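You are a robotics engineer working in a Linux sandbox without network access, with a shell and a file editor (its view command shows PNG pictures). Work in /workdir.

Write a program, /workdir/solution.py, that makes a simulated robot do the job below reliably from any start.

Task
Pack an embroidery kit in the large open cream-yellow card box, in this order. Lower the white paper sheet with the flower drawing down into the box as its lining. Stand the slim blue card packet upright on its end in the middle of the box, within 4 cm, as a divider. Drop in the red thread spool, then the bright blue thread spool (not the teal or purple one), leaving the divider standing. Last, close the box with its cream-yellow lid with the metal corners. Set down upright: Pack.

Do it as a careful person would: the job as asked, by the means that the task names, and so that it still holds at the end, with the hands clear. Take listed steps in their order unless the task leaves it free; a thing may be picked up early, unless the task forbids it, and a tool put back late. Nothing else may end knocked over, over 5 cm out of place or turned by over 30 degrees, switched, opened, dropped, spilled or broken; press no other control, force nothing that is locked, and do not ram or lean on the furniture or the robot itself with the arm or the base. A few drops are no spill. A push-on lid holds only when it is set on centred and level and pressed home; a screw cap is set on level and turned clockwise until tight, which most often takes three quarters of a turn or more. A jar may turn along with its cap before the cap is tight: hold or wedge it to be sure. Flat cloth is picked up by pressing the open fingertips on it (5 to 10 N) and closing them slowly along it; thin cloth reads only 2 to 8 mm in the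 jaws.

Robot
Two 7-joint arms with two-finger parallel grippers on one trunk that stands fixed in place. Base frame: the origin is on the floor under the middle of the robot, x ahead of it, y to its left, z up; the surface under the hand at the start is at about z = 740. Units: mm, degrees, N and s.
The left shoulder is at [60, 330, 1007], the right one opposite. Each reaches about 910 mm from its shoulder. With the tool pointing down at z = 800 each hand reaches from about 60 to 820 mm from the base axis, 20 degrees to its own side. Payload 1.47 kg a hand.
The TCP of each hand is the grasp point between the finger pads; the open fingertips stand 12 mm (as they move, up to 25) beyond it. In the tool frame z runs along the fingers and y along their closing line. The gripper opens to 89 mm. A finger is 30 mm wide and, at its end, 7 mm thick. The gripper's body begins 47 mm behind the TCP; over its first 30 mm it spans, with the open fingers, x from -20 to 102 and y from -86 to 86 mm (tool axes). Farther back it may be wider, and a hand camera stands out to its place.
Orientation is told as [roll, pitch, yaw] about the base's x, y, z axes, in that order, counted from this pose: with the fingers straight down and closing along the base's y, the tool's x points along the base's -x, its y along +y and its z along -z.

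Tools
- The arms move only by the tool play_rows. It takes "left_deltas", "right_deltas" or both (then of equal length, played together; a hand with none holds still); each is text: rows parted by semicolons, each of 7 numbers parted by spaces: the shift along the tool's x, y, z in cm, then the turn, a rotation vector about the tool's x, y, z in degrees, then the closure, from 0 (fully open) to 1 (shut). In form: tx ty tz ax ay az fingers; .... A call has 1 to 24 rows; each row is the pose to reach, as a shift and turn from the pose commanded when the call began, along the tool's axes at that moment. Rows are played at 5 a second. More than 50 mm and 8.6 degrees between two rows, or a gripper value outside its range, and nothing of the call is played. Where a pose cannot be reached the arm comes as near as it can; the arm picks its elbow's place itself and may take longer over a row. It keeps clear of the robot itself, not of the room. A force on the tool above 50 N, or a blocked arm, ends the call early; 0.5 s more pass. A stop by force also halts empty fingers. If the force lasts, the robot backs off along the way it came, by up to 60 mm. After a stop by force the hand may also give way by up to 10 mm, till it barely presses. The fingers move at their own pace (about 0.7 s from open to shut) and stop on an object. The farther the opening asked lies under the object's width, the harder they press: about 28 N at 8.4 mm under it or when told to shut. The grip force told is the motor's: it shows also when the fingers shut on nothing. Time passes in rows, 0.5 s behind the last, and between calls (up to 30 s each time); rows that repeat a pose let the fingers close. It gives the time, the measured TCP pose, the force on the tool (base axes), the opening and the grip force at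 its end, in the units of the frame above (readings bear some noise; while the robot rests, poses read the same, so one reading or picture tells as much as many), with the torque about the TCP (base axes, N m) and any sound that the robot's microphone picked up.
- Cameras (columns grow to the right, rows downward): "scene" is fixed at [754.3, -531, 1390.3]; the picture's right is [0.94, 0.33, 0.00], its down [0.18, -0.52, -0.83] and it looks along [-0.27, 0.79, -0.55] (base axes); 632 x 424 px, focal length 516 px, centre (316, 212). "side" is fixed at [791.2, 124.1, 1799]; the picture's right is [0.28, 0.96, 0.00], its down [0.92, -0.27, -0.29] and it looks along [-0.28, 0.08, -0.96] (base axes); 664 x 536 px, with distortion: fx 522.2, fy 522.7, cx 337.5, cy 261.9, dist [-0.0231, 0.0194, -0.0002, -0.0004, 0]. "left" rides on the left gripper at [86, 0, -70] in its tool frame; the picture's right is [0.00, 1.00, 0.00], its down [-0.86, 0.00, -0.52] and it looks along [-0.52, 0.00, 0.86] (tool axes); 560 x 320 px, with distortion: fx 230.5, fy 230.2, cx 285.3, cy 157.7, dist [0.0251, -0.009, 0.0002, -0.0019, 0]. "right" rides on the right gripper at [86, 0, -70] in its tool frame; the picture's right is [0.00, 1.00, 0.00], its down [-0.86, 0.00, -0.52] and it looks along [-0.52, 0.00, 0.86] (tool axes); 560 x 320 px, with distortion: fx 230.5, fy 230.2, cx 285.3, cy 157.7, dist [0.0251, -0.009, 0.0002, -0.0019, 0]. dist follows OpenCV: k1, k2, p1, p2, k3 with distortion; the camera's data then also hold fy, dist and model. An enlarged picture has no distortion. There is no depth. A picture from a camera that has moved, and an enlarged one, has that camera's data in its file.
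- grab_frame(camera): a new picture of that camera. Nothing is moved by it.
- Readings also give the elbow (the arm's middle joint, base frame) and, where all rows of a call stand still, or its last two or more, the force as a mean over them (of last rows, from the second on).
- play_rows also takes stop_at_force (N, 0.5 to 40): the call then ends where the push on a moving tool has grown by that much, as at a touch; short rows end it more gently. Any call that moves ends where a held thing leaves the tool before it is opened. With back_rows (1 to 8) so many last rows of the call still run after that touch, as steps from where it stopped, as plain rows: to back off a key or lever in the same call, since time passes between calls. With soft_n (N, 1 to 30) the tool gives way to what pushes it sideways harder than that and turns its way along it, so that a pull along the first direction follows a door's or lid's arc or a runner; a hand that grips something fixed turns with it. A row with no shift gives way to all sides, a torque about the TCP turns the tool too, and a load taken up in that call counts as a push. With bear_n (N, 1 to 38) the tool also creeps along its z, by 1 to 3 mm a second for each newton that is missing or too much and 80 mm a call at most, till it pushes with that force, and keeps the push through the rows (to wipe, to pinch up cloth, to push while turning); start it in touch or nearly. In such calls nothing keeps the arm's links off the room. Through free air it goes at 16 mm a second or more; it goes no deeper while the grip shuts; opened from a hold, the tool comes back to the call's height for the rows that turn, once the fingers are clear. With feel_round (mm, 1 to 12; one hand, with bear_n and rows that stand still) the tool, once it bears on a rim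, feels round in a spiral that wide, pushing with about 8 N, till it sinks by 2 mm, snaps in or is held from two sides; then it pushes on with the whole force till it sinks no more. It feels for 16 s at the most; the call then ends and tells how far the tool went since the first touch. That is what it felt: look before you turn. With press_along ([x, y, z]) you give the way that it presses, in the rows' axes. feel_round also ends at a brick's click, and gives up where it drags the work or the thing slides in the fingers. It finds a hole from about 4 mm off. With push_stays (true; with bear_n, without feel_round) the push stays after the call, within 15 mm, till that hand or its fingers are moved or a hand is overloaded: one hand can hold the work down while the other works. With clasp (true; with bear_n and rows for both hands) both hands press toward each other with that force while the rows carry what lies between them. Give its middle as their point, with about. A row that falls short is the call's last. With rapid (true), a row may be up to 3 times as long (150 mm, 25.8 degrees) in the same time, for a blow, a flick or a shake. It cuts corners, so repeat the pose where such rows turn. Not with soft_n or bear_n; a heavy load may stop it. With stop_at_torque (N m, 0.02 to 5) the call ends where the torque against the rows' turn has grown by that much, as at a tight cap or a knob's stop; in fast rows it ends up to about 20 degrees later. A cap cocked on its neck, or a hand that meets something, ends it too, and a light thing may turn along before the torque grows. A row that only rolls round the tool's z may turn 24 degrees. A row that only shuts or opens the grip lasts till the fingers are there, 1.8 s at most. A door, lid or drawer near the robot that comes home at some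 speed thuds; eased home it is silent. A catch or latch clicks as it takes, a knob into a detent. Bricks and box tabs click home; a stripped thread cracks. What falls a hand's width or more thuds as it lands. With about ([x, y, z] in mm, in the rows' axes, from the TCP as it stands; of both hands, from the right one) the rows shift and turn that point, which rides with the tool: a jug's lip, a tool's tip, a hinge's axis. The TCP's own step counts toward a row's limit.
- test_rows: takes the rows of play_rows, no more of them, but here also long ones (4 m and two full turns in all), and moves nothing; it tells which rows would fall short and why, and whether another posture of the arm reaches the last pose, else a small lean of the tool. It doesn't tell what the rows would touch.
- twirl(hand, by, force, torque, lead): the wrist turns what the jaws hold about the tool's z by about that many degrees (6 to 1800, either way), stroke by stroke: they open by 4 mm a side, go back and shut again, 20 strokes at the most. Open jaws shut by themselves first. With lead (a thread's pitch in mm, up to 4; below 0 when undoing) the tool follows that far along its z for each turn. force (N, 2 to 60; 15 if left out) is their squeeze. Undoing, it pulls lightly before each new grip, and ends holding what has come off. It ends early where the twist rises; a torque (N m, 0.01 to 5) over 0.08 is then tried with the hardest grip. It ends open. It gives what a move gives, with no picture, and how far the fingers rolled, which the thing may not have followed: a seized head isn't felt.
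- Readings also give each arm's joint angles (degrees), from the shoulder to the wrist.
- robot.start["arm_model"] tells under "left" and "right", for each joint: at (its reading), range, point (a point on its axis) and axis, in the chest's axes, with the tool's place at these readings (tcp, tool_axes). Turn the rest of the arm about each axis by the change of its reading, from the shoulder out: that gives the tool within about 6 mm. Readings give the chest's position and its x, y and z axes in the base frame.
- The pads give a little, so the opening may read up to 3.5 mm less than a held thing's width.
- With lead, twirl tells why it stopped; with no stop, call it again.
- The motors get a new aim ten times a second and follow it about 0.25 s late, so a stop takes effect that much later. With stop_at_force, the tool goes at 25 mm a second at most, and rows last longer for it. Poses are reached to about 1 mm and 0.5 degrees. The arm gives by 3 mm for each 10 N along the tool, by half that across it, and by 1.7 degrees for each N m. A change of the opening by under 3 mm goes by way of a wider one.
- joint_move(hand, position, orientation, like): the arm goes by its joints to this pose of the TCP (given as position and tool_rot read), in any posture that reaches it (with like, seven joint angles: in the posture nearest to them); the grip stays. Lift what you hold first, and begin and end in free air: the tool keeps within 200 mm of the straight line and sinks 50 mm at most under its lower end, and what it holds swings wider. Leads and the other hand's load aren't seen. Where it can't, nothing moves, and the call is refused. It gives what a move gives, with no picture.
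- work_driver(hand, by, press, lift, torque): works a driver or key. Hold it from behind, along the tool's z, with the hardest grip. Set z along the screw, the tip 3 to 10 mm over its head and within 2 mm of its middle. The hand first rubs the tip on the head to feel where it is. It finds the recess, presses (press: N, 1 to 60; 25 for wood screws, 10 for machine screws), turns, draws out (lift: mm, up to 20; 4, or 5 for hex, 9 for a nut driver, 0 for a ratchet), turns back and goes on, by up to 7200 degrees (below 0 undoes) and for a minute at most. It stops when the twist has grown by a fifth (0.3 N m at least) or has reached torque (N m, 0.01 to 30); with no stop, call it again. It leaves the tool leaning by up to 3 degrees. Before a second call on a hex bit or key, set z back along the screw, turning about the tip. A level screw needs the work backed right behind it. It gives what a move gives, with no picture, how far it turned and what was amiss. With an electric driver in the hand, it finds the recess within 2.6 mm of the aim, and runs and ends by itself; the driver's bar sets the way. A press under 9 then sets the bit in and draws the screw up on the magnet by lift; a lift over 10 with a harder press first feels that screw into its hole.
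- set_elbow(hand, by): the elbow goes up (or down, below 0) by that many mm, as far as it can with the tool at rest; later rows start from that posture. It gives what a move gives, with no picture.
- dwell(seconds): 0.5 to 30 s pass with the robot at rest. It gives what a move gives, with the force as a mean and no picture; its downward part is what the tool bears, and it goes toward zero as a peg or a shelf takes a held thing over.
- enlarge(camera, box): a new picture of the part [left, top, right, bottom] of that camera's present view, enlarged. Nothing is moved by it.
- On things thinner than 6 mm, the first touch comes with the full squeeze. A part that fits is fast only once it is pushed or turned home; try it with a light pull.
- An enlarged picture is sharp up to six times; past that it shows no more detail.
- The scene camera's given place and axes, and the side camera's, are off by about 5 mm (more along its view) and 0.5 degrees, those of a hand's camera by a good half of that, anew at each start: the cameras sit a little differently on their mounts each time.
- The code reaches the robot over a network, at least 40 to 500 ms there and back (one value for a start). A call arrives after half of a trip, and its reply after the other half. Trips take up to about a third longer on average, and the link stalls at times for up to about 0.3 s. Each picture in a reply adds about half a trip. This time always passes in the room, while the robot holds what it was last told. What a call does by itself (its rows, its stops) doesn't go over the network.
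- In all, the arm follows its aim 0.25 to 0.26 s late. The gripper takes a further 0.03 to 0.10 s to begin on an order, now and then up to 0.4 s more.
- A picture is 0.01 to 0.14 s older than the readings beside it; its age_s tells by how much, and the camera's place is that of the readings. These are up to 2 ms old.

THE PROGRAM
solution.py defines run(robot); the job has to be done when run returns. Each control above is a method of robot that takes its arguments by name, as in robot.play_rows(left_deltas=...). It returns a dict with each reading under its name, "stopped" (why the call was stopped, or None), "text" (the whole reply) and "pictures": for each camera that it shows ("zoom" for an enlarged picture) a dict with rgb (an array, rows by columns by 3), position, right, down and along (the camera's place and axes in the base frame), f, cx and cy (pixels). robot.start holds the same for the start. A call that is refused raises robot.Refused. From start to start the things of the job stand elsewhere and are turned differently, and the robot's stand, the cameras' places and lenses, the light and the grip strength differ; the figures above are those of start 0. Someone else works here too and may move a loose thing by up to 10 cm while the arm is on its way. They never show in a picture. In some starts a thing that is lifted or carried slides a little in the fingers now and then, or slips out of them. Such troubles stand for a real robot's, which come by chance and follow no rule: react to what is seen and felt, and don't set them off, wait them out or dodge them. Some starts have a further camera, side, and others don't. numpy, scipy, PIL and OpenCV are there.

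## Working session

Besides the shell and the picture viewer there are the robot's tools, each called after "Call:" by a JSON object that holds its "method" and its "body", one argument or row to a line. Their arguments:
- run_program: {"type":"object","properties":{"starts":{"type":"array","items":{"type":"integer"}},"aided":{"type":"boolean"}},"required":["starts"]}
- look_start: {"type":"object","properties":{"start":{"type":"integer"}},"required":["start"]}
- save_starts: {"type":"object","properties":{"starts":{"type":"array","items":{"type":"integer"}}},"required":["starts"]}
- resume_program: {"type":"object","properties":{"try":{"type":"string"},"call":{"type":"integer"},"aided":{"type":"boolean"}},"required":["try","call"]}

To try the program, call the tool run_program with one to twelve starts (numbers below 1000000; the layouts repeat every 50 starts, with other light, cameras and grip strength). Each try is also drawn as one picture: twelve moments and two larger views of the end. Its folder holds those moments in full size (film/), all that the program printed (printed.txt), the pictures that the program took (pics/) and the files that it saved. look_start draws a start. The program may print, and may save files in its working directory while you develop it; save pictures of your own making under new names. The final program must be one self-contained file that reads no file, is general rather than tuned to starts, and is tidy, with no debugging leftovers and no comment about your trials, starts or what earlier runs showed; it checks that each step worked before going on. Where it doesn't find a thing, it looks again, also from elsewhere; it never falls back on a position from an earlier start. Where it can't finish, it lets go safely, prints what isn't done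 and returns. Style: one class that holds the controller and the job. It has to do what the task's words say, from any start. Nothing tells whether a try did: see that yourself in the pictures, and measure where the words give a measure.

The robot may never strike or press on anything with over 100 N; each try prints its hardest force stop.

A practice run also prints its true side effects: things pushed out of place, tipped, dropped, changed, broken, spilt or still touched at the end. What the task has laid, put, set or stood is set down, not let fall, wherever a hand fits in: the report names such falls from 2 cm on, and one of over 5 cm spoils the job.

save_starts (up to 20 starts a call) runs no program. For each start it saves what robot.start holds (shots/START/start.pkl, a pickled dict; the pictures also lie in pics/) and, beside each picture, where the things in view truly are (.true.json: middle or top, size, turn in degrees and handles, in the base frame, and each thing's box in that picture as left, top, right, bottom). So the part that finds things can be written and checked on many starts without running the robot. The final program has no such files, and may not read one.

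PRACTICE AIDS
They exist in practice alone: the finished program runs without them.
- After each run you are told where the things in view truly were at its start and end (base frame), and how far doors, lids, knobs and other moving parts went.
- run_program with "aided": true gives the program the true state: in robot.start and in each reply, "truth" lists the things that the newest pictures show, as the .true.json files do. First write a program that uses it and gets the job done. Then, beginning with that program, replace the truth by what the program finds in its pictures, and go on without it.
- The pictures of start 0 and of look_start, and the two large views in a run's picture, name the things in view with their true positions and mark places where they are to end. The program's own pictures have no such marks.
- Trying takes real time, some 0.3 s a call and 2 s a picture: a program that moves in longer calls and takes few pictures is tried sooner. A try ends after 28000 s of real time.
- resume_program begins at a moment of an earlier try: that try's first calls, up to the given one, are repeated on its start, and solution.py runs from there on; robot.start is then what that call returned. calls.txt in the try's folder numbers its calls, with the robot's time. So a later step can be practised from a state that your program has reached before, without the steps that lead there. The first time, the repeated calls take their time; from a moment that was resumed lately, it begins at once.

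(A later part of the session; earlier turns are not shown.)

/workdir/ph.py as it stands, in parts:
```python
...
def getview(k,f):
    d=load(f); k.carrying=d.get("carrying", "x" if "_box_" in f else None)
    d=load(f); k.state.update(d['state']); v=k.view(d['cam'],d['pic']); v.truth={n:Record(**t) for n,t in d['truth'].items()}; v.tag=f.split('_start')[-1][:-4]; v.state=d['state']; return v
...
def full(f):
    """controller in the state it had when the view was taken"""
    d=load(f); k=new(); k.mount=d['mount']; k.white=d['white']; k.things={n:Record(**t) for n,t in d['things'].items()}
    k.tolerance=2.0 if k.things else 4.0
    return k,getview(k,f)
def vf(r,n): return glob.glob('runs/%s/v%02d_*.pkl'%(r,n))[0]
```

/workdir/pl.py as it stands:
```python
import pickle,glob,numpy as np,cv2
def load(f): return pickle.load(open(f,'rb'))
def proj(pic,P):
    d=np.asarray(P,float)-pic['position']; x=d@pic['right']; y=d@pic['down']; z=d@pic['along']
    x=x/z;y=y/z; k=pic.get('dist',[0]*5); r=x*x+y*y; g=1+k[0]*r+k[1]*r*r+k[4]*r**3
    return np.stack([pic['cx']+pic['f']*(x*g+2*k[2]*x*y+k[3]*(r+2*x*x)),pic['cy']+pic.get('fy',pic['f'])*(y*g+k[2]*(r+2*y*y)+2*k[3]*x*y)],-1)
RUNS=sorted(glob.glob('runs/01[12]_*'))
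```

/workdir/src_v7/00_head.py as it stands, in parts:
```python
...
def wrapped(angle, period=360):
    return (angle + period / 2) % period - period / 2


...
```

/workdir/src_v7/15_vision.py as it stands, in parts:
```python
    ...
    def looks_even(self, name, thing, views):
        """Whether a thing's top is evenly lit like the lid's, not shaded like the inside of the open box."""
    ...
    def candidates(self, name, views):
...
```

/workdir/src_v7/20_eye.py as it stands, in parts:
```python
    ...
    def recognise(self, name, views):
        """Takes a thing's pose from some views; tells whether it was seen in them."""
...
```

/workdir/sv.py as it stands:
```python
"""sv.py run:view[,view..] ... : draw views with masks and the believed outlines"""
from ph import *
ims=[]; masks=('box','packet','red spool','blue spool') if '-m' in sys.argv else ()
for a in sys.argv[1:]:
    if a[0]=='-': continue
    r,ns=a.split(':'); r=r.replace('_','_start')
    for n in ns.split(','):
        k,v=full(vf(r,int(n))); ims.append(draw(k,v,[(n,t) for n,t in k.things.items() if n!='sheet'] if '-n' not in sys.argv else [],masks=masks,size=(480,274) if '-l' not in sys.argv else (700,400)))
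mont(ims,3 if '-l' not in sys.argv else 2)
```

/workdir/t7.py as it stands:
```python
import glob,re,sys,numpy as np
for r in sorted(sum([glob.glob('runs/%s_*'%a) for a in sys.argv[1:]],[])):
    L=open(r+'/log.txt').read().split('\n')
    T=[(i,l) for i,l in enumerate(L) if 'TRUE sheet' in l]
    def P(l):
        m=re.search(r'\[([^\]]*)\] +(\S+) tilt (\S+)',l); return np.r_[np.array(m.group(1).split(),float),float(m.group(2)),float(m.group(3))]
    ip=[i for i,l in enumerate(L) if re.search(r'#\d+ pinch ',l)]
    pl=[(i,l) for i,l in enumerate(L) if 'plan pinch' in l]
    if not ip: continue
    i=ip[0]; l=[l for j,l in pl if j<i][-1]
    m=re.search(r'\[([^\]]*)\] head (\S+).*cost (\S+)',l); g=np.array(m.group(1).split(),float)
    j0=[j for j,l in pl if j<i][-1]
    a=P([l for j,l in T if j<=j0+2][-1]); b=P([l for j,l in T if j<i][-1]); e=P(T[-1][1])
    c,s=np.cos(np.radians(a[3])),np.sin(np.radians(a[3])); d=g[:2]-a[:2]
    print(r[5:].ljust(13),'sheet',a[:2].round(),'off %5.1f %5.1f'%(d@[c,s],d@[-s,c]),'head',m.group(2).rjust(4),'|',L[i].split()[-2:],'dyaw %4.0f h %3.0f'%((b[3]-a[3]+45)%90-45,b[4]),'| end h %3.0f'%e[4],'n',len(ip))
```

View /workdir/m.png

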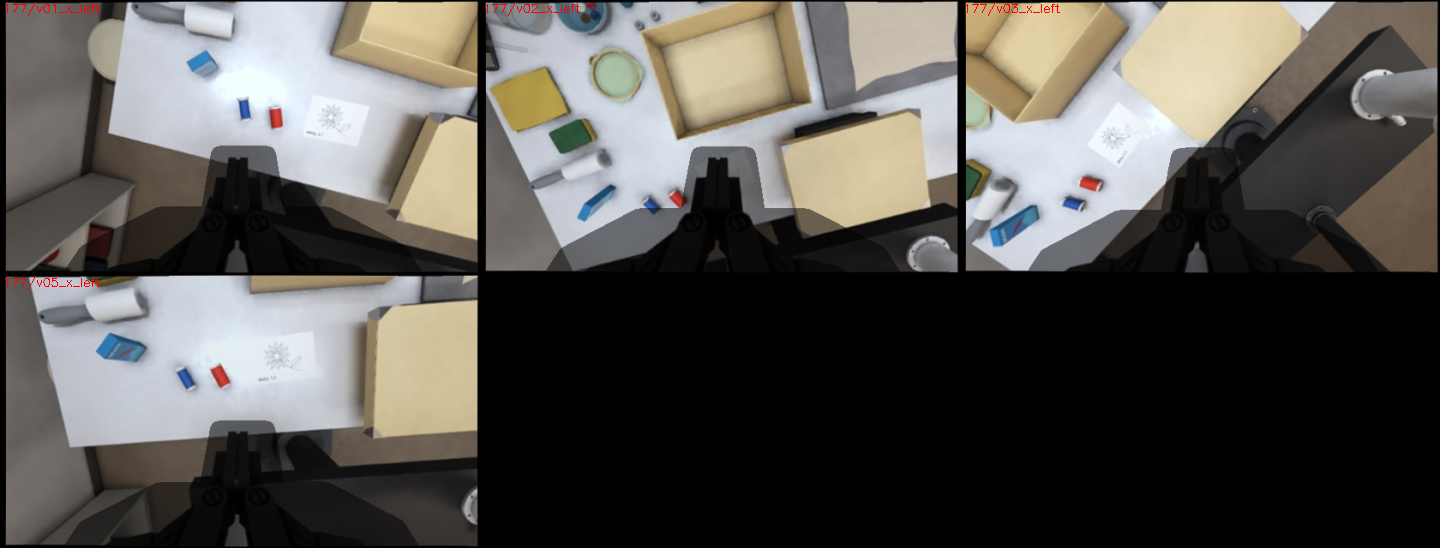

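```bash
cd /workdir && cat ph.py; cat > t13.py <<'E'
"""offline: survey recognition of box and lid on all logged runs"""
from ph import *
from multiprocessing import Pool
def job(r):
    try:
        k,v=full(vf(r[5:],3)); V=[getview(k,vf(r[5:],i)) for i in (1,2,3)]
    except Exception as e: return None
    if k.things or 'lid' not in v.truth: return None
    k.tolerance=4.0; out=[r[5:]]
    for n in ('box','lid'):
        C=k.candidates(n,V); T=v.truth[n]
        b=min(C,key=lambda t:np.linalg.norm(t.p-T.p)+abs(wrapped(t.yaw-T.yaw,180)))
        wrong=[t for t in C if np.linalg.norm(t.p-T.p)>25 or abs(wrapped(t.yaw-T.yaw,180))>10]
        w=max(wrong,key=lambda t:t.match*(t.shown>0.45)) if wrong else None
        ok=k.recognise(n,V)
        out.append('%s ok %d err %5.1f | right m %.2f s %.2f even %d | wrong m %.2f'%(n,ok,np.linalg.norm(k.things[n].p-T.p) if ok else -1,b.match,b.shown,k.looks_even(n,b,V),w.match if w else 0))
        if not ok: k.things[n]=b
    return '  '.join(out)
R=sorted(sum((glob.glob('runs/%s_*'%a) for a in sys.argv[1:]),[]))
for x in Pool(4).map(job,R):
    if x: print(x)
E
nproc; time python t13.py 067 060
```

```text
import glob,pickle,time,sys,numpy as np,cv2
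exec(''.join(open(f).read() for f in sorted(glob.glob('/workdir/src/*.py'))),globals())
from pl import load
np.set_printoptions(precision=1,suppress=True,linewidth=200)
ST=load('/workdir/shots/0/start.pkl')
def new(): return KitPacker(Record(start=ST))
def getview(k,f):
    d=load(f); k.carrying=d.get("carrying", "x" if "_box_" in f else None)
    d=load(f); k.state.update(d['state']); v=k.view(d['cam'],d['pic']); v.truth={n:Record(**t) for n,t in d['truth'].items()}; v.tag=f.split('_start')[-1][:-4]; v.state=d['state']; return v
def files(r,pat): return sorted(glob.glob(r+'/v*_'+pat+'*.pkl'))
RUNS=sorted(glob.glob('runs/01[12]_*'))
def err(t,T,per=180): return np.r_[t.p-T.p,wrapped(t.yaw-T.yaw,per)]
def draw(k,v,things=(),size=(480,274),masks=('box','packet','red spool','blue spool','sheet')):
    im=(v.rgb*(0.5+0.5*v.free[...,None]))[:,:,::-1].astype(np.uint8).copy()
    for n,c in zip(('box','packet','red spool','blue spool','sheet'),((0,200,0),(255,255,0),(255,0,255),(0,255,255),(0,0,255))):
        if n in masks:
            m=k.layer(v,n)>0.5; im[m]=(im[m]*0.4+np.array(c)*0.6).astype(np.uint8)
    for n,t in things:
        for u in k.project(v,t.p+k.outline(v,n,t)[0]@t.R.T): cv2.circle(im,tuple(np.round(u).astype(int)),1,(0,0,255),-1)
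    im=cv2.resize(im,size,interpolation=cv2.INTER_AREA); cv2.putText(im,v.tag,(3,12),0,0.4,(0,0,255),1); return im
def mont(ims,n):
    while len(ims)%n: ims.append(ims[0]*0)
    cv2.imwrite('/workdir/m.png',np.vstack([np.hstack(ims[i:i+n]) for i in range(0,len(ims),n)]))
def full(f):
    """controller in the state it had when the view was taken"""
    d=load(f); k=new(); k.mount=d['mount']; k.white=d['white']; k.things={n:Record(**t) for n,t in d['things'].items()}
    k.tolerance=2.0 if k.things else 4.0
    return k,getview(k,f)
def vf(r,n): return glob.glob('runs/%s/v%02d_*.pkl'%(r,n))[0]
2
060_start150  box ok 1 err   2.6 | right m 0.69 s 0.96 even 0 | wrong m 0.48  lid ok 1 err   4.2 | right m 0.61 s 0.65 even 1 | wrong m 0.28
060_start151  box ok 1 err   2.5 | right m 0.84 s 0.82 even 0 | wrong m 0.49  lid ok 1 err   3.0 | right m 0.63 s 0.61 even 1 | wrong m 0.31
060_start152  box ok 1 err   2.5 | right m 0.85 s 0.74 even 0 | wrong m 0.53  lid ok 1 err   2.9 | right m 0.80 s 0.62 even 1 | wrong m 0.44
060_start153  box ok 1 err   3.1 | right m 0.87 s 0.88 even 0 | wrong m 0.62  lid ok 1 err   1.9 | right m 0.71 s 0.62 even 1 | wrong m 0.28
060_start154  box ok 1 err   3.8 | right m 0.86 s 0.85 even 0 | wrong m 0.69  lid ok 1 err   3.9 | right m 0.76 s 0.62 even 1 | wrong m 0.29
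060_start155  box ok 1 err   2.1 | right m 0.87 s 0.78 even 0 | wrong m 0.59  lid ok 1 err   2.8 | right m 0.69 s 0.58 even 1 | wrong m 0.32
060_start156  box ok 1 err   3.0 | right m 0.92 s 0.90 even 0 | wrong m 0.70  lid ok 1 err   2.9 | right m 0.68 s 0.62 even 1 | wrong m 0.34
060_start157  box ok 1 err   5.6 | right m 0.82 s 0.90 even 0 | wrong m 0.61  lid ok 1 err   5.4 | right m 0.72 s 0.61 even 1 | wrong m 0.18
060_start158  box ok 1 err   3.8 | right m 0.78 s 0.84 even 0 | wrong m 0.66  lid ok 1 err   2.7 | right m 0.72 s 0.61 even 1 | wrong m 0.72
060_start159  box ok 1 err   0.2 | right m 0.63 s 0.81 even 0 | wrong m 0.40  lid ok 1 err   4.5 | right m 0.53 s 0.60 even 1 | wrong m 0.42
060_start160  box ok 1 err   1.9 | right m 0.80 s 0.78 even 0 | wrong m 0.69  lid ok 1 err   2.5 | right m 0.73 s 0.60 even 1 | wrong m 0.69
060_start161  box ok 1 err   2.8 | right m 0.88 s 0.90 even 0 | wrong m 0.69  lid ok 1 err   1.9 | right m 0.72 s 0.62 even 1 | wrong m 0.28
067_start167  box ok 1 err   4.1 | right m 0.68 s 0.85 even 0 | wrong m 0.52  lid ok 1 err   4.2 | right m 0.65 s 0.61 even 1 | wrong m 0.28
067_start168  box ok 1 err   2.0 | right m 0.85 s 0.77 even 0 | wrong m 0.63  lid ok 1 err   2.9 | right m 0.68 s 0.63 even 1 | wrong m 0.32
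067_start170  box ok 1 err   4.8 | right m 0.72 s 0.84 even 0 | wrong m 0.52  lid ok 1 err   5.4 | right m 0.62 s 0.61 even 1 | wrong m 0.69
067_start171  box ok 1 err   3.7 | right m 0.69 s 0.80 even 0 | wrong m 0.55  lid ok 1 err   6.0 | right m 0.62 s 0.63 even 1 | wrong m 0.27
067_start172  box ok 1 err   2.8 | right m 0.84 s 1.00 even 0 | wrong m 0.59  lid ok 1 err   2.5 | right m 0.73 s 0.60 even 1 | wrong m 0.42
067_start174  box ok 1 err   0.7 | right m 0.84 s 0.88 even 0 | wrong m 0.64  lid ok 1 err   1.5 | right m 0.72 s 0.61 even 1 | wrong m 0.46
067_start176  box ok 1 err   4.4 | right m 0.77 s 0.88 even 0 | wrong m 0.44  lid ok 1 err   2.7 | right m 0.61 s 0.57 even 1 | wrong m 0.30
067_start177  box ok 1 err   3.5 | right m 0.60 s 0.82 even 0 | wrong m 0.39  lid ok 0 err  -1.0 | right m 0.41 s 0.60 even 1 | wrong m 0.36
067_start178  box ok 1 err   4.1 | right m 0.87 s 0.84 even 0 | wrong m 0.62  lid ok 1 err   3.3 | right m 0.68 s 0.64 even 1 | wrong m 0.38
067_start179  box ok 1 err   2.1 | right m 0.85 s 0.95 even 0 | wrong m 0.64  lid ok 1 err   1.7 | right m 0.74 s 0.66 even 1 | wrong m 0.85
067_start180  box ok 1 err   4.3 | right m 0.86 s 0.88 even 0 | wrong m 0.63  lid ok 1 err   0.5 | right m 0.74 s 0.59 even 1 | wrong m 0.34
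067_start181  box ok 1 err   4.2 | right m 0.78 s 0.82 even 0 | wrong m 0.65  lid ok 1 err   3.8 | right m 0.66 s 0.62 even 1 | wrong m 0.36
real	0m11.234s
user	0m21.257s
sys	0m0.531s
```

```bash
cd /workdir && ls runs | sed 's/_start.*//' | uniq -c | tail -25 | tr '\n' ' '; python t7.py 060 054 055 056 057 058 2>&1 | tail -70
```

```text
      8 043      12 044      12 045      12 046       8 047      10 048       9 049      10 050       2 051      12 052      12 053       8 054       6 055      10 056       5 057      10 058       4 059      12 060       4 061       4 062      10 063       4 064       8 065      10 066      12 067 057_start112  sheet [430. 250.] off  -0.0  60.0 head    4 | ['True', '1.7'] dyaw    2 h  35 | end h  20 n 1
057_start114  sheet [430. 250.] off  -0.0  60.0 head   -4 | ['False', '2.8'] dyaw   -5 h  46 | end h  27 n 1
057_start56   sheet [430. 250.] off  -0.0  60.0 head    4 | ['True', '2.1'] dyaw   -1 h  34 | end h  24 n 1
057_start86   sheet [480. 250.] off  -0.0  60.0 head    4 | ['True', '1.5'] dyaw    1 h  35 | end h  11 n 1
057_start88   sheet [480. 250.] off  -0.0  60.0 head    4 | ['True', '1.5'] dyaw    0 h  34 | end h  32 n 1
058_start119  sheet [430. 250.] off   0.9  61.4 head    3 | ['True', '1.9'] dyaw    0 h  36 | end h  17 n 1
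058_start120  sheet [480. 250.] off  -0.1  63.0 head    4 | ['True', '1.3'] dyaw    0 h  34 | end h  20 n 1
058_start121  sheet [380. 250.] off  -0.6  61.8 head    4 | ['True', '1.7'] dyaw    0 h  35 | end h  27 n 1
058_start122  sheet [430. 200.] off  -1.4  60.5 head    4 | ['True', '1.7'] dyaw    0 h  35 | end h  25 n 1
058_start123  sheet [380. 300.] off  -2.2 -58.5 head -177 | ['True', '1.7'] dyaw    0 h  36 | end h  32 n 1
058_start124  sheet [430. 250.] off  -1.3  61.8 head    4 | ['True', '1.5'] dyaw    0 h  35 | end h  31 n 1
058_start125  sheet [380. 300.] off   0.2  59.6 head    4 | ['True', '1.6'] dyaw   -0 h  35 | end h  22 n 1
058_start126  sheet [480. 250.] off  -1.7  62.1 head    3 | ['True', '2.0'] dyaw    0 h  35 | end h  18 n 1
058_start127  sheet [480. 200.] off   1.1  62.0 head    3 | ['True', '1.7'] dyaw   -0 h  34 | end h  27 n 1
058_start128  sheet [380. 250.] off   0.3  60.2 head    3 | ['True', '1.6'] dyaw    0 h  34 | end h  15 n 1
060_start150  sheet [480. 300.] off  -0.5  61.3 head    4 | ['True', '1.8'] dyaw    1 h  35 | end h  18 n 1
060_start151  sheet [480. 250.] off   1.1  63.6 head    4 | ['True', '1.4'] dyaw   -0 h  35 | end h  18 n 1
060_start152  sheet [480. 200.] off  -2.7  61.8 head    4 | ['True', '1.5'] dyaw    0 h  36 | end h  22 n 1
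060_start153  sheet [430. 300.] off   0.0  60.5 head    4 | ['True', '1.6'] dyaw   -0 h  35 | end h  23 n 1
060_start154  sheet [430. 300.] off  -1.6  61.1 head   11 | ['True', '1.7'] dyaw    8 h  37 | end h  41 n 1
060_start155  sheet [480. 250.] off  -1.5  61.1 head    4 | ['True', '1.9'] dyaw    1 h  41 | end h  26 n 1
060_start156  sheet [430. 250.] off   0.5  61.8 head    3 | ['True', '2.0'] dyaw    0 h  35 | end h  27 n 1
060_start157  sheet [480. 250.] off  -2.7  59.2 head    4 | ['True', '1.6'] dyaw    0 h  34 | end h  23 n 1
060_start158  sheet [380. 300.] off  -1.2  59.8 head    5 | ['True', '1.6'] dyaw    1 h  35 | end h  18 n 1
060_start159  sheet [430. 200.] off  -1.6  59.6 head   12 | ['True', '1.3'] dyaw    8 h  37 | end h  39 n 1
060_start160  sheet [480. 250.] off  -2.1  59.9 head    3 | ['True', '1.5'] dyaw   32 h  64 | end h  64 n 1
060_start161  sheet [430. 250.] off   0.4  60.2 head    4 | ['True', '1.7'] dyaw    0 h  35 | end h  26 n 1
```

```bash
cd /workdir && for s in 168 171 179 181 167 178; do echo == $s; grep -n "lined" -B1 runs/067_start$s/log.txt | head -2 | cut -c1-100; done; sed -n '14,34p' runs/067_start168/log.txt | cut -c1-200
```

```text
== 168
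32-  98.9 #38 see box [9] [697.6 151.3 802. ] 95 m 0 s 0 err [ 0.6 -0.7  0.   0.7] cpu 0.02
33:  98.9 #38 lined True
== 171
30-  82.4 #38 see box [9] [626.8 132.2 802. ] 11 m 0 s 0 err [1.8 0.2 0.  0.2] cpu 0.02
31:  82.4 #38 lined True
== 179
32-  81.9 #39 see box [9] [739.9 221.  802. ] 0 m 0 s 0 err [-0.1  1.   0.   0. ] cpu 0.02
33:  81.9 #39 lined True
== 181
29-  92.6 #35 see box [8] [693.2 194.1 802. ] 96 m 0 s 0 err [ 0.2  0.1  0.  -0.1] cpu 0.03
30:  92.6 #35 lined True
== 167
34-  88.7 #39 see box [9] [668.  181.3 802. ] -1 m 0 s 0 err [-1.   0.3  0.  -0.1] cpu 0.02
35:  88.7 #39 lined True
== 178
38- 125.0 #64 see box [16] [639.2 169.8 802. ] 0 m 0 s 0 err [-0.8 -0.2  0.  -0.1] cpu 0.03
39: 125.0 #64 lined True
  32.9 #14 see blue spool [1, 2, 3] [399.3 530.  755. ] 23 m 0.8 s 1.0 err [-0.7  0.   0.  -0.5] cpu 0.16
  32.9 #14  plan pinch the sheet [425.1 362.  760.8] head 4 lean 0 gap 66 cost 0.0 room 23.6 cpu 0.0
  39.0 #18 see sheet [6] [428.1 298.7 740. ] 3 m 0.68 s 1.0 err [-1.9 -1.   0.  -1.3] cpu 0.31
  48.7 #21   stop stopped in row 5 (left hand): the force on the tool changed by as much [425.3 358.  760.5] [-0.3 -0.2  0.5] open 66.1
  55.1 #23    TRUE sheet [465.2 317.  744. ] 18.73 tilt 46.0
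  57.1 #24    TRUE sheet [447.2 319.5 747. ] 36.03 tilt 60.0
  57.1 #24 pinch 66 True 1.7
  60.5 #25    TRUE sheet [448.2 319.  978. ] 35.26 tilt 60.0
  60.5 #25  plan lower the sheet into the box [649.2 132.8 781. ] head 95 lean 0 gap None cost 1.32 room 17.0 cpu 0.01
  64.3 #26    TRUE sheet [686.8 158.8 979. ] 48.2 tilt 59.0
  64.3 #27 MISS box [7]
  69.0 #28    TRUE sheet [ 674.2  113.8 1086. ] 1.57 tilt 58.0
  69.0 #29 see box [8] [697.9 150.3 802. ] 95 m 0 s 0 err [ 0.9 -1.7  0.   1.2] cpu 0.02
  73.6 #30    TRUE sheet [685.5 157.2 979. ] 48.67 tilt 60.0
  75.5 #31    TRUE sheet [751.5 161.  917. ] 48.52 tilt 61.0
  81.2 #32    TRUE sheet [709. 157. 805.] 48.52 tilt 61.0
  84.9 #33    TRUE sheet [685. 156. 745.] 49.15 tilt 60.0
  89.6 #34    TRUE sheet [694.  172.2 753. ] 44.43 tilt 45.0
  98.9 #38 see box [9] [697.6 151.3 802. ] 95 m 0 s 0 err [ 0.6 -0.7  0.   0.7] cpu 0.02
  98.9 #38 lined True
  98.9 #38 DONE ['sheet'] [-24  12  45  88 -11  63   6]
```

```bash
cd /workdir && python sv.py -n 067_168:9 067_171:9 067_179:9 067_181:8 067_167:9 067_178:16 && python t7.py 044 045 046 052 053 | awk '{print}' | sed 's/ *sheet//' | awk '{d=$0; if (match($0,/dyaw +-?[0-9]+/)) {v=substr($0,RSTART+4,RLENGTH-4)+0; n++; if (v>12||v<-12) print d}} END{print n}'
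```

```text
045_start34 [380. 300.] off  -0.7  62.2 head    5 | ['True', '1.6'] dyaw   19 h  46 | end h  40 n 1
045_start38 [480. 250.] off   1.4  60.4 head    4 | ['True', '1.7'] dyaw   32 h  54 | end h  36 n 1
046_start56 [430. 250.] off   1.4  57.5 head    3 | ['True', '3.3'] dyaw   41 h  60 | end h  66 n 1
052_start72 [430. 200.] off  -0.5  61.0 head    3 | ['True', '1.8'] dyaw   14 h  34 | end h  24 n 1
052_start73 [380. 300.] off  -0.3 -57.3 head -175 | ['True', '1.5'] dyaw   25 h  52 | end h  44 n 1
052_start80 [430. 200.] off  -2.2  59.8 head    4 | ['True', '1.7'] dyaw   17 h  60 | end h  59 n 1
053_start86 [480. 250.] off  -2.2  62.8 head    4 | ['True', '4.9'] dyaw   15 h  78 | end h  41 n 1
053_start88 [480. 250.] off  -2.2  60.8 head    4 | ['True', '4.3'] dyaw   29 h  48 | end h  64 n 1
48
```

View /workdir/m.png

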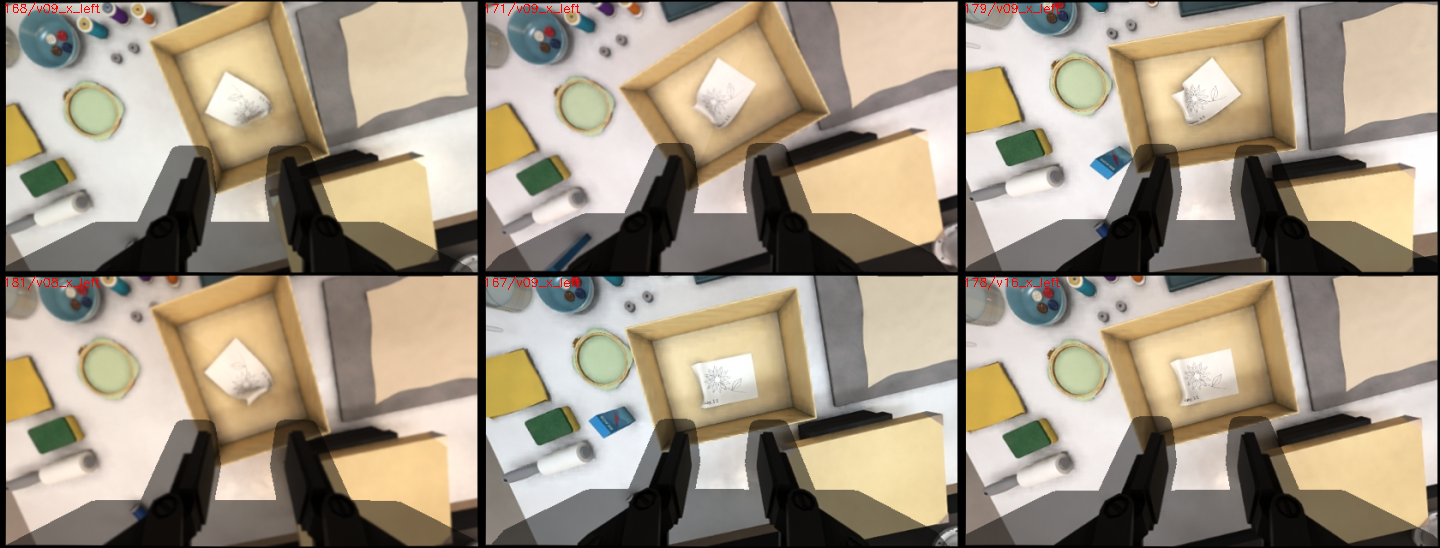

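```bash
cd /workdir && for f in exp*.py x*.py; do echo "--- $f: $(head -c 330 $f | tr '\n' ' ' | tr -s ' ')"; done; ls runs | sed 's/_start.*//' | uniq -c | awk '{printf "%s:%s ",$2,$1}'
```

```text
--- exp1.py: def run(robot): import time,os print(os.getcwd(), robot.start.keys()); print(robot.start['truth']) b=B(robot) sh=np.array(b.truth['pattern sheet']['centre']) t0=time.time() rep=b.go('left',sh+A(0,0,120),rot(0,0,4)); b.show('above'); print(rep['text'],list(rep['pictures']),time.time()-t0) b.zoomat('sce
--- exp2.py: def run(robot): import time,os b=B(robot); b.grip['left']=1.0 print(list(robot.start['pictures'])) bx=A(740,220,744) b.go('left',bx+A(0,0,220),rot(0,0,0)); b.show('above') b.pic('left'); b.pic('side'); b.go('left',bx+A(0,0,55)); b.show('near') b.pic('left'); b.pic('scene') rep=b.go('left',bx+
--- exp3.py: def run(robot): b=B(robot); h='left' sh=np.array(b.truth['pattern sheet']['centre']) b.go(h,sh+A(0,0,200),rot(0,0,184)); b.show('above') for gend,tag in ((0.9,'loose'),(1.0,'tight')): b.pic('left'); t=b.truth['pattern sheet']; print(t); sh=np.array(t['centre']); sh[2]=740 b.go(h,sh+A(0,0,25),g=0.0
--- exp4.py: def run(robot): b=B(robot); h='left' sh=np.array(b.truth['pattern sheet']['centre']) b.go(h,sh+A(0,0,100),rot(0,0,184)); b.show('above') def state(tag): b.pic('left',tag); t=b.truth['pattern sheet']; c=np.array(t['corners']); print(tag,t['centre'],'len',np.round([np.linalg.norm(c[0]-c[1]),np.linalg.norm(c
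--- exp5.py: def run(robot): b=B(robot); h='left' sh=np.array(b.truth['pattern sheet']['centre']) def state(tag): b.pic('left',tag); t=b.truth['pattern sheet']; c=np.array(t['corners']); print(tag,t['centre'],'len',np.round([np.linalg.norm(c[0]-c[1]),np.linalg.norm(c[2]-c[3])]),'top',t['top_z'],'open',b.st['left_opening']
--- exp6.py: def ext(gap): return np.interp(gap,[0,20,36,45,54,62,70,80,89],[25,25,24.4,23.5,22.3,20.8,18.8,15.8,12.2]) def run(robot): b=B(robot); h='left'; sid=start_id(robot) yaw,gap1,gap2,F={0:(184,56,34,8),1:(184,50,34,8),2:(94,62,34,8),3:(94,56,34,8),4:(184,56,34,8),5:(184,50,34,8),6:(94,62,34,8),8:(94,56,34,8)}[sid] print(
--- exp7.py: def run(robot): b=B(robot) log=open('log.txt','w') lid=b.truth['cream storage box lid']; bx=b.truth['cream storage box'] L=np.array(lid['centre']); Bx=np.array(bx['centre']) def st(tag): s=b.st print(tag,s['t'],*[(s[h+'_position'],s[h+'_tool_rot'],s[h+'_ft_force'],s.get(h+'_mean force'),s[h+'_
--- exp8.py: def run(robot): b=B(robot); sid=start_id(robot) err={0:(3,-3,0.7),2:(-3,3,-0.7),9:(3,3,0.7),10:(-3,-3,-0.7),18:(0,0,0),39:(2,-2,0.5)}[sid] log=open('log.txt','w') lid=b.truth['cream storage box lid']; bx=b.truth['cream storage box'] L=np.array(lid['centre']); Bx=np.array(bx['centre'])+A(err[0],err[1],0); by=b
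--- x1.py:  def run(robot): k=KitPacker(robot); np.set_printoptions(precision=1,suppress=True,linewidth=200) def rep(): print(k.state['t'],[ (k.pose(h)[0],np.round(k.state[h+'_joint angles']).astype(int),np.round(k.posture(h,*k.pose(h)))) for h in k.HANDS],'sq %.1f'%k.squeeze()) rep() p=vec(669.4,169.5,895.4); k.cla
--- x10.py:  def run(robot): d=Dev(robot); np.set_printoptions(precision=1,suppress=True); d.things=dict(d.truth); d.tolerance=2; d.spare_place=d.things['sheet'].p d.recognise=lambda n,v:True; d.look=lambda *a,**k:None g=d.pick('packet',d.plan_packet); b=d.things['box'] R=turned(vec(0,0,0))@d.tool(b.yaw%180-90 if b.yaw%180>4
--- x11.py:  class Fault(Dev): drops=0 def pinch(s,g): ok=super().pinch(g); print('held %s h%d'%(ok,s.truth['sheet'].tilt),end='; ') if ok and s.drops<1: s.drops+=1; rng=np.random.default_rng(int(s.truth['box'].p.sum()+s.truth['packet'].p.sum())+s.drops); p,R=s.pose('left') k=rng.uniform(0,0.3
--- x12.py:  Z0=(3,6,10,14,19,24,30,36,45,60,80) S={'0':(56,Z0,[56-22*np.interp(z,[6,14,24,45],[0,.25,.55,1]) for z in Z0]), '1':(56,(2,4,7,10,13,17,21,26,32,40,50,65,80),(56,52.8,49.6,46.4,43.2,40,36.8,33.6,33.6,33.6,33.6,33.6,33.6)), '2':(50,(2,4,7,10,13,17,21,26,32,40,50,65,80),(50,46.8,43.6,40.4,37.2,34,34,34,34,34,34,34,34))} def
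--- x13.py:  def run(robot): d=Dev(robot); np.set_printoptions(precision=0,suppress=True,linewidth=200); V=variant(robot) mode,inset,g0=V.split('/'); inset=float(inset); g0=float(g0) d.things=dict(d.truth); d.tolerance=2; out=[V]; S=d.things['sheet']; B=d.things['box'] def rep(tag,corners=True): t=d.raw['sheet']; p,R
--- x14.py:  class Only(Dev): def pack(s): pass def close_box(s): pass def calibrate(s,S): old=dict(s.mount); out=[] for keep in ((0,1,2),(0,1,2,3),(0,1,2,4),(0,1,2,3,4)): s.mount=dict(old); s.tolerance=4.0 r=KitPacker.calibrate(s,[(S[0][0],S[0][1],[v for v in S[0][2] if v.n-1 in keep]),S[
--- x15.py:  class Exp(Dev): def truthy(s): s.look(); t=s.raw['packet']; return np.array(t['centre'],float) def work(s): s.park('right'); s.survey() g=s.pick('packet',s.plan_packet); c=s.box_point(0,0,0) s.travel(vec(c[0]-30,c[1],990),s.tool(0,0)); s.go(vec(c[0]-30,c[1],850),s.tool(0,30),step=10); s.g
--- x16.py:  class Exp(Dev): def trial(s,grasp,roll,force=8,shift=0): # roll>0: outer finger lower R0=grasp.R@turned([roll*grasp.side*-1,0,0]); outer=-grasp.side*R0[:,1] assert roll==0 or np.sign(-outer[2])==np.sign(roll),(outer,roll) s.go(grasp.p+UP*12,R0,gap=grasp.gap); s.go(grasp.p - UP * 13, R0, step=
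--- x17.py:  class Exp(Dev): def h(s): return s.raw['sheet']['top_z']-744 def shot(s,tag): v=s.call('enlarge',camera='left',box=[190,110,380,230])['pictures']['zoom']['rgb']; cv2.imwrite('z_%s.png'%tag,cv2.resize(v[:,:,::-1],(380,240))) def lower_into_box(s,*a): s.place=super().lower_into_box(*a); return s.place 
--- x18.py:  class Fault(Dev): dropped=() def pick(s,name,plan): g=super().pick(name,plan) if g and name in s.SPOOLS and name not in s.dropped: s.dropped+=(name,); rng=np.random.default_rng(int(s.truth['box'].p.sum()+s.truth['packet'].p.sum())+SEED+len(s.dropped)) p,R=s.pose('left'); q=p+(s.bo
--- x19.py:  class Only(Dev): def play(s,rows,pivot=None,**o): r=super().play(rows,pivot,**o) if pivot is not None: s.note(' joints',np.round(s.state['left_joint angles']).astype(int),np.round(s.state['right_joint angles']).astype(int),len(rows['left'])) return r def pack(s): s.survey(); res=[] 
--- x2.py:  def run(robot): d=Dev(robot); d.done=set(d.CONTENTS) d.SIZE=dict(d.SIZE) d.CONTENTS=() d.things['sheet']=Record(p=vec(450,300,740),R=np.eye(3),yaw=0) try: d.work() except Exception as e: d.note(traceback.format_exc()); print('CRASH',repr(e)) print('end t',d.state['t'],'calls',d.calls) 
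--- x20.py:  class Only(Dev): def plan_clasp(s): r=KitPacker.plan_clasp(s); r.side,r.offset,r.lean,r.pitch=PLAN; s.note(r); return r def pack(s): s.survey(); res=[] for i in range(2): view=s.find('lid'); ok=s.take_lid(view,False); ok=ok and s.lift_lid(); n=0 p,R=s.clasped_lid() 
--- x21.py:  class Only(Dev): fell=False def carry(s,p,R,**o): p0,R0=s.clasped_lid() if s.fell or np.linalg.norm((p-p0)[:2])<100: return super().carry(p,R,**o) s.fell=True; rng=np.random.default_rng(int(s.truth['box'].p.sum()+s.truth['packet'].p.sum())+SEED); f=rng.uniform(*RANGE) swing=Rotation.from_
--- x3.py:  def run(robot): d=Dev(robot); np.set_printoptions(precision=0,suppress=True,linewidth=200) d.things=dict(d.truth); d.tolerance=2; b0=d.truth['box']; out=[] def rep(tag): t=d.raw['sheet']; p,R=d.pose('left'); C=np.array(t['corners']); c=(C-p)@R; y=np.sort(c[:,1]) out.append('%s z%d h%d %d/%d/%d/%d'%(t
--- x4.py:  def run(robot): d=Dev(robot); np.set_printoptions(precision=0,suppress=True,linewidth=200) d.things=dict(d.truth); d.tolerance=2; b0=d.truth['box']; out=[] def rep(tag): t=d.raw['sheet']; p,R=d.pose('left'); C=np.array(t['corners']); c=(C-p)@R; y=np.sort(c[:,1]); z=np.sort(C[:,2]-744) out.append('%s 
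--- x5.py:  PROFILES={'B':([34,41,45,60,80,89],[46,42,33,18,5,3]), 'C':([34,41,45,60,80,89],[46,42,34,24,13,10]), 'A':([34,42,60,80,89],[35,31,17,3,1.5])} ORDER='BCBC' def run(robot): d=Dev(robot); np.set_printoptions(precision=0,suppress=True,linewidth=200) d.things=dict(d.truth); d.tolerance=2 d.look=lambd
--- x6.py:  PROFILES={'B':([34,41,45,60,80,89],[46,42,33,18,5,3]), 'C':([34,41,45,60,80,89],[46,42,34,24,13,10]), 'A':([34,42,60,80,89],[35,31,17,3,1.5])} PROFILES['D']=([34,41,45,60,80,89],[41,34,28,16,3,1.5]) ORDER='DDDD' def run(robot): d=Dev(robot); np.set_printoptions(precision=0,suppress=True,linewidth=200) 
--- x7.py:  def run(robot): d=Dev(robot); np.set_printoptions(precision=0,suppress=True,linewidth=200) d.things=dict(d.truth); d.tolerance=2 d.look=lambda *a,**k:None; d.drawings=lambda v:[] out=[]; b0=d.truth['box']; want=PITCH(b0) choose=d.choose d.choose=lambda o,pr,what:choose([x for x in o if 'lower' not in wha
--- x8.py:  class Fault(Dev): dropped=False def pick(s,name,plan): g=super().pick(name,plan) if g and not s.dropped: s.dropped=True; rng=np.random.default_rng(int(s.truth['box'].p.sum()+s.truth['packet'].p.sum())+SEED) p,R=s.pose('left'); q=p+(s.box_point(0,0,990)-p)*rng.uniform(*RANGE); R=tu
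--- x9.py:  def run(robot): d=Dev(robot); d.things=dict(d.truth); d.tolerance=2; T=d.truth['packet']; d.grip(0) d.park('right'); ims=[] for side in (0,180): n=yawed(T.yaw+side)[:,1]; best=None for tilt,spin in product((35,45),range(0,360,10)): look=-(n*np.sin(np.radians(tilt))+UP*np.cos(np.radians(ti
003:1 004:1 005:1 006:1 007:1 008:8 009:1 010:3 011:4 012:12 013:1 014:1 015:1 016:1 017:1 018:3 019:3 020:8 021:1 022:2 023:2 024:3 025:12 026:2 027:4 028:2 029:4 030:12 031:4 032:6 033:12 034:7 035:8 036:6 037:2 038:1 039:2 040:6 041:8 042:12 043:8 044:12 045:12 046:12 047:8 048:10 049:9 050:10 051:2 052:12 053:12 054:8 055:6 056:10 057:5 058:10 059:4 060:12 061:4 062:4 063:10 064:4 065:8 066:10 067:12 
```

```bash
cd /workdir && cat x16.py x17.py x13.py | cut -c1-260; for r in 041 043 047 054 055; do for d in runs/${r}_*; do echo "$(basename $d): $(head -c 260 $d/printed.txt | tr '\n' ' ')"; done; done 2>/dev/null | head -40
```

```text
class Exp(Dev):
    def trial(s,grasp,roll,force=8,shift=0):
        # roll>0: outer finger lower
        R0=grasp.R@turned([roll*grasp.side*-1,0,0]); outer=-grasp.side*R0[:,1]
        assert roll==0 or np.sign(-outer[2])==np.sign(roll),(outer,roll)
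        s.go(grasp.p+UP*12,R0,gap=grasp.gap); s.go(grasp.p - UP * 13, R0, step=3, stop_at_force=3)
        p, R = s.pose("left")
        s.play({"left": [(p, R, grasp.gap)] * 2}, bear_n=force); M0=np.array(s.state['left_moment'])@R[:,0]*grasp.side
        p, R = s.pose("left")
        s.play({"left": [(p + UP * (s.fingertip(gap) - s.fingertip(grasp.gap)), R, gap) for gap in np.arange(grasp.gap-3.5,40,-3.5)]}, bear_n=force)
        M=np.array(s.state['left_moment'])@R[:,0]*grasp.side; h=s.raw['sheet']['top_z']-740
        p, R = s.pose("left")
        s.play({"left": [(p + UP * 3*k, R, g) for k,g in zip((0,1,2,4,7),(44,48,52,56,60))]})
        s.note("RES","r%+.1f M%d/%d h%d>%d"%(roll,100*M0,100*M,h,s.raw['sheet']['top_z']-740))
def run(robot):
    d=Exp(robot); d.park('right'); d.attempts['sheet']=1
    for n,t in d.truth.items(): d.things[n]=Record(p=t.p.copy(),R=t.R,yaw=t.yaw)
    k=int(d.truth['packet'].p.sum())
    for i in range(12):
        t=d.truth['sheet']; yaw=4+wrapped(t.yaw-4,90); d.things['sheet']=Record(p=vec(*t.p[:2],740),R=yawed(yaw),yaw=yaw)
        try: g=d.plan_pinch()
        except RuntimeError: break
        if i==0: d.travel(vec(*g.p[:2],800),g.R,gap=g.gap)
        elif (d.pose('left')[1].T@g.R).trace()<2.7: d.travel(vec(*g.p[:2],800),g.R,gap=g.gap)
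        d.trial(g,(-1.8,-0.9,0,1.5)[(i+k)%4])
    d.rise()

class Exp(Dev):
    def h(s): return s.raw['sheet']['top_z']-744
    def shot(s,tag):
        v=s.call('enlarge',camera='left',box=[190,110,380,230])['pictures']['zoom']['rgb']; cv2.imwrite('z_%s.png'%tag,cv2.resize(v[:,:,::-1],(380,240)))
    def lower_into_box(s,*a):
        s.place=super().lower_into_box(*a); return s.place
    def pinch(s,g):
        s.side=g.side; return super().pinch(g)
def run(robot):
    d=Exp(robot); d.park('right'); d.attempts['sheet']=1; d.tolerance=2
    for n,t in d.truth.items(): d.things[n]=Record(p=t.p.copy(),R=t.R,yaw=t.yaw)
    d.lay_sheet(); P=d.place; out=['laid %d'%d.h()]
    y=P.R[:,1]*d.side  # toward the sheet's body
    d.go(P.p+UP*70,P.R,gap=0); d.shot('0')
    for i,o in enumerate((0,12,-12)):
        q=P.p+y*o
        d.go(q+UP*50,P.R,gap=0); d.go(q-UP*25,P.R,step=5,stop_at_force=6); a=d.h()
        d.go(P.p+UP*70,P.R,step=10); out.append('%d>%d'%(a,d.h())); d.shot(str(i+1))
    print(*out)

def run(robot):
    d=Dev(robot); np.set_printoptions(precision=0,suppress=True,linewidth=200); V=variant(robot)
    mode,inset,g0=V.split('/'); inset=float(inset); g0=float(g0)
    d.things=dict(d.truth); d.tolerance=2; out=[V]; S=d.things['sheet']; B=d.things['box']
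    def rep(tag,corners=True):
        t=d.raw['sheet']; p,R=d.pose('left'); tip=p+R[:,2]*d.fingertip(d.state['left_opening'])
        c=(np.array(t['corners'])-tip)@R*vec(1,side,1); c=c[np.argsort(np.linalg.norm(c,axis=1))]
        out.append('%s o%.1f top%d '%(tag,d.state['left_opening'],t['top_z']-tip[2])+(' '.join('%d,%d,%d'%tuple(x) for x in c) if corners else ''))
    opts=[]; pts=d.hand_points(g0)
    for sx,sy,flip in product((-1,1) if mode=='c' else (0,),(-1,1),(90,-90)):
        o=S.R@unit(vec(sx,sy,0)); tip=S.p+S.R@vec(52.5*sx,74*sy,0)
        opts.append(Record(p=tip+o*(g0/2-inset)+UP*(d.fingertip(g0)+1),R=d.tool(azimuth(o)+flip),gap=g0,points=pts,cost=0,o=o))
    g=d.choose(opts,d.prisms(),'pinch'); side=-np.sign(g.R[:,1]@g.o)
    d.travel(vec(*g.p[:2],860),g.R,gap=g0)
    d.go(g.p+UP*7,g.R,step=15); d.go(g.p-UP*13,g.R,step=3,stop_at_force=3)
    p,R=d.pose('left'); d.play({'left':[(p,R,g0)]*2},bear_n=8); p,R=d.pose('left')
    d.play({'left':[(p+UP*(d.fingertip(x)-d.fingertip(g0)),R,x) for x in np.linspace(g0,0,int(g0/3.5))[1:24].tolist()+[0]]},bear_n=8); rep('shut',False)
    p,R=d.pose('left'); d.go(p+UP*20,step=4); d.go(p+UP*170,step=15); rep('up')
    if d.truth['sheet'].p[2]>755:
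        d.carrying='sheet'; hold=(S.p-p)@yawed(azimuth(R[:,0]))*vec(1,1,0); skew=S.yaw-azimuth(R[:,0]); opts=[]; pts=d.hand_points(35)
        for turn,pitch in product(range(0,360,15),(0,7,14)):
            Q=d.tool(B.yaw+turn,pitch)
            for x,y in product(range(-30,31,15),(-40,-20,0,20,40)):
                opts.append(Record(p=d.box_point(x,y,744+12+d.depth(Q,0))-yawed(B.yaw+turn)@hold,R=Q,gap=None,points=pts,cost=(wrapped(turn+skew,180)/10)**2+(pitch/7)**2+(x/14)**2+(y/24)**2))
        pl=d.choose(opts,d.prisms(hollow=True),'lower'); fwd=unit(pl.R[:,1]*side*vec(1,1,0))
        q=pl.p+fwd*50; d.travel(vec(*q[:2],1030),pl.R,step=25); d.go(q+UP*130,d.within_reach("left",q+UP*130,pl.R),step=20)
        d.play({'left':[(pl.p+fwd*50*k+UP*130*k,pl.R,0) for k in np.linspace(1,0,24)]},stop_at_force=4); rep("down",False)
        d.grip(35,rows=8); rep('open',False); d.go(d.pose('left')[0]+UP*30,step=5); d.carrying=None; d.rise(830)
    t=d.truth['sheet']; print(' | '.join(out),'| end',(t.p-d.truth['box'].p)@B.R,'h',t.tilt,'cz',np.array(d.raw['sheet']['corners'])[:,2]-744,'box',np.linalg.norm(d.truth['box'].p-B.p).round())
    d.things['box']=d.truth['box']
041_start13: held True h86; fell 973 [-107   82  -18] h22 up; held True h80; end [ -6.75 -42.   -57.  ] h 19.0 
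041_start16: held True h72; fell 863 [ -2 -14 -13] h5 up; held True h66; end [ -5.5  -2.5 -58. ] h 25.0 
041_start21: held False h15; held True h137; fell 872 [ 43  15 -13] h17 up; held False h16; held False h21; held False h19; held False h17; held True h19; held False h19; held True h17; held False h19; held True h19; held False h24; Stopped: the sheet does not get into the
041_start24: held True h76; fell 922 [-743  170  274] h151 up; Stopped: the sheet is not to be seen. Not done: sheet, lid. 
041_start3: held True h73; fell 839 [ 28 -10 -13] h19 up; held True h70; end [  3.25  10.5  -58.  ] h 21.0 
041_start30: held True h71; fell 847 [  2  -7 -13] h5 up; held True h70; end [ -4.   -3.5 -58. ] h 7.0 
041_start5: held True h74; fell 916 [-132  463 -749] h20 up; Stopped: an arm cannot reach where it has to go. Not done: sheet, lid. 
041_start9: held True h75; fell 942 [ 33  12 -13] h33 up; held True h67; end [ -1.  -9. -58.] h 30.0 
043_start0: e/40/60 | shut o1.6 top18  | up o1.6 top18 43,-15,-11 -51,-4,0 -52,57,95 51,42,103 | in o1.6 top18 42,-15,-12 -52,-4,0 51,42,102 -52,57,95 | down o1.6 top18 43,-15,-11 -49,-13,0 52,108,12 -52,108,12 | open o35.3 top3  | end [-14.  -6. -58.] h 18.0 cz [0. 7. 2.
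043_start1: e/50/45 | shut o0.4 top32  | up o0.1 top-155 -55,-17,155 45,-34,166 69,110,170 -34,127,170 | end [-207.  168.  -62.] h 16.0 cz [-4.  1. 11. -4.] box 0.0 
043_start2: e/30/60 | shut o0.0 top6  | up o0.0 top-166 50,-14,168 -54,-10,170 55,133,170 -49,137,170 | end [-263.  149.  -62.] h 4.0 cz [-4. -2. -4. -4.] box 0.0 
043_start3: e/55/75 | shut o4.8 top19  | up o4.8 top18 43,-20,-5 -41,-25,0 51,39,84 -52,51,78 | in o4.8 top18 43,-19,-5 -47,-19,-16 50,39,85 -53,54,76 | down o4.8 top19 43,-19,-5 -47,-20,-15 50,93,12 -54,91,13 | open o34.6 top6  | end [-16.  12. -58.] h 20.0 cz [ 5. 19.  
043_start4: c/45/60 | shut o1.6 top14  | up o1.6 top14 35,0,0 76,26,18 -87,31,87 -8,92,117 | in o1.6 top13 -27,0,0 76,26,18 -85,23,92 -5,82,124 | down o1.6 top14 -27,0,0 77,30,7 -94,86,9 -10,149,9 | open o34.4 top9  | end [-14. -13. -58.] h 20.0 cz [0. 0. 9. 2.] box 0.0 
043_start6: c/35/60 | shut o0.0 top0  | up o0.0 top-169 0,-30,171 -75,41,171 102,76,171 26,148,171 | end [ 258. -105.  -62.] h 2.0 cz [-4. -4. -4. -4.] box 0.0 
043_start7: c/65/45 | shut o1.6 top14  | up o1.6 top14 77,4,1 77,4,1 -94,23,55 -94,23,55 | in o1.6 top20 77,0,0 77,0,0 -94,21,56 -94,21,56 | down o1.6 top20 -7,-26,13 77,0,0 -91,60,2 -3,118,12 | open o34.7 top11  | end [  1. -10. -58.] h 26.0 cz [0. 3. 0. 6.] box 0.0 
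047_start19: [1, 2, 3, 4, 5] [[2.7, 2.1, 2.8, 1.4], [2.8, -0.4, 1.9, -0.8], [2.2, 0.1, 1.2, -0.0], [2.4, -0.5, 1.4, -0.6]] Stopped: end. Not done: sheet, packet, red spool, blue spool, lid. 
047_start33: [1, 2, 3, 4, 5] [[2.4, -0.2, 1.2, 0.4], [3.1, 0.7, 1.9, 0.7], [2.0, 0.8, 1.4, 1.2], [2.6, 0.8, 1.6, 1.2]] Stopped: end. Not done: sheet, packet, red spool, blue spool, lid. 
047_start38: [1, 2, 3, 4, 5] [[3.2, -0.2, 0.4, -2.0], [1.5, -1.0, -1.5, -2.1], [-0.1, -0.3, -2.5, -0.5], [0.4, -1.0, -2.0, -1.0]] Stopped: end. Not done: sheet, packet, red spool, blue spool, lid. 
047_start50: [1, 2, 3, 4, 5] [[0.3, 2.7, 0.1, 1.5], [-0.4, 0.3, -1.3, -0.1], [-1.0, 1.0, -1.7, 0.9], [-0.9, 0.4, -1.5, 0.4]] Stopped: end. Not done: sheet, packet, red spool, blue spool, lid. 
047_start52: [1, 2, 3, 4, 5] [[0.5, -2.7, -2.4, -3.0], [0.5, -3.2, -2.6, -3.4], [-0.4, -1.6, -2.6, -1.9], [-0.4, -2.5, -2.5, -2.4]] Stopped: end. Not done: sheet, packet, red spool, blue spool, lid. 
047_start56: [1, 2, 3, 4, 5] [[1.6, -4.9, -0.8, -3.0], [2.6, -1.3, 1.5, -0.3], [1.6, -1.0, 0.5, 0.1], [2.1, -1.1, 1.0, 0.0]] Stopped: end. Not done: sheet, packet, red spool, blue spool, lid. 
047_start62: [1, 2, 3, 4, 5] [[-1.9, -0.4, -4.6, 0.2], [0.0, -0.7, -3.1, -0.7], [-1.3, 0.3, -3.9, 0.4], [-0.6, -0.4, -3.1, -0.2]] Stopped: end. Not done: sheet, packet, red spool, blue spool, lid. 
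047_start63: [1, 2, 3, 4, 5] [[1.2, 0.7, 1.2, 1.6], [0.8, -0.1, -0.0, 0.8], [1.4, 0.1, 0.7, 1.0], [0.8, 0.2, -0.0, 0.9]] Stopped: end. Not done: sheet, packet, red spool, blue spool, lid. 
054_start112: dyaw 1 h 35 open 1.5 
054_start38: dyaw 1 h 34 open 1.5 
054_start56: dyaw 1 h 35 open 1.4 
054_start57: dyaw 1 h 34 open 1.6 
054_start73: dyaw 1 h 35 open 1.6 
054_start80: dyaw 1 h 35 open 1.9 
054_start86: dyaw 1 h 40 open 2.0 
054_start88: dyaw 1 h 36 open 1.6 
055_start112: r-1.0 M-25/-2 h13>4 | r+0.0 M-17/-22 h9>4 | r+1.0 M2/-2 h11>4 | r-1.0 M-31/-19 h13>4 | r+0.0 M-23/-24 h11>4 | r+1.0 M0/-5 h11>4 | 
055_start56: r-1.0 M-30/-5 h13>3 | r+0.0 M-26/-7 h11>7 | r+1.0 M7/-5 h27>6 | r-1.0 M-27/3 h13>6 | r+0.0 M-21/-20 h9>6 | r+1.0 M5/0 h10>6 | 
055_start57: r+1.0 M3/-8 h10>1 | r-1.0 M-26/-16 h12>1 | r+0.0 M-14/-22 h8>3 | r+1.0 M5/2 h10>3 | r-1.0 M-30/-22 h10>3 | r+0.0 M-12/-25 h9>3 | 
055_start80: r+1.0 M18/10 h11>1 | r-1.0 M-26/-1 h13>5 | r+0.0 M-9/-23 h10>5 | r+1.0 M-12/-10 h27>5 | r-1.0 M-26/-19 h13>5 | r+0.0 M-23/-27 h8>5 | 
055_start86: r-1.0 M-27/2 h14>6 | r+0.0 M-16/-21 h12>6 | r+1.0 M2/7 h12>6 | r-1.0 M-30/-13 h14>6 | r+0.0 M-12/-21 h10>6 | r+1.0 M-6/-15 h10>6 | 
055_start88: r+0.0 M-14/-23 h9>1 | r+1.0 M8/0 h10>1 | r-1.0 M-26/-7 h13>4 | r+0.0 M-8/-22 h10>4 | r+1.0 M6/-2 h10>4 | r-1.0 M-35/-17 h14>5 | 
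```

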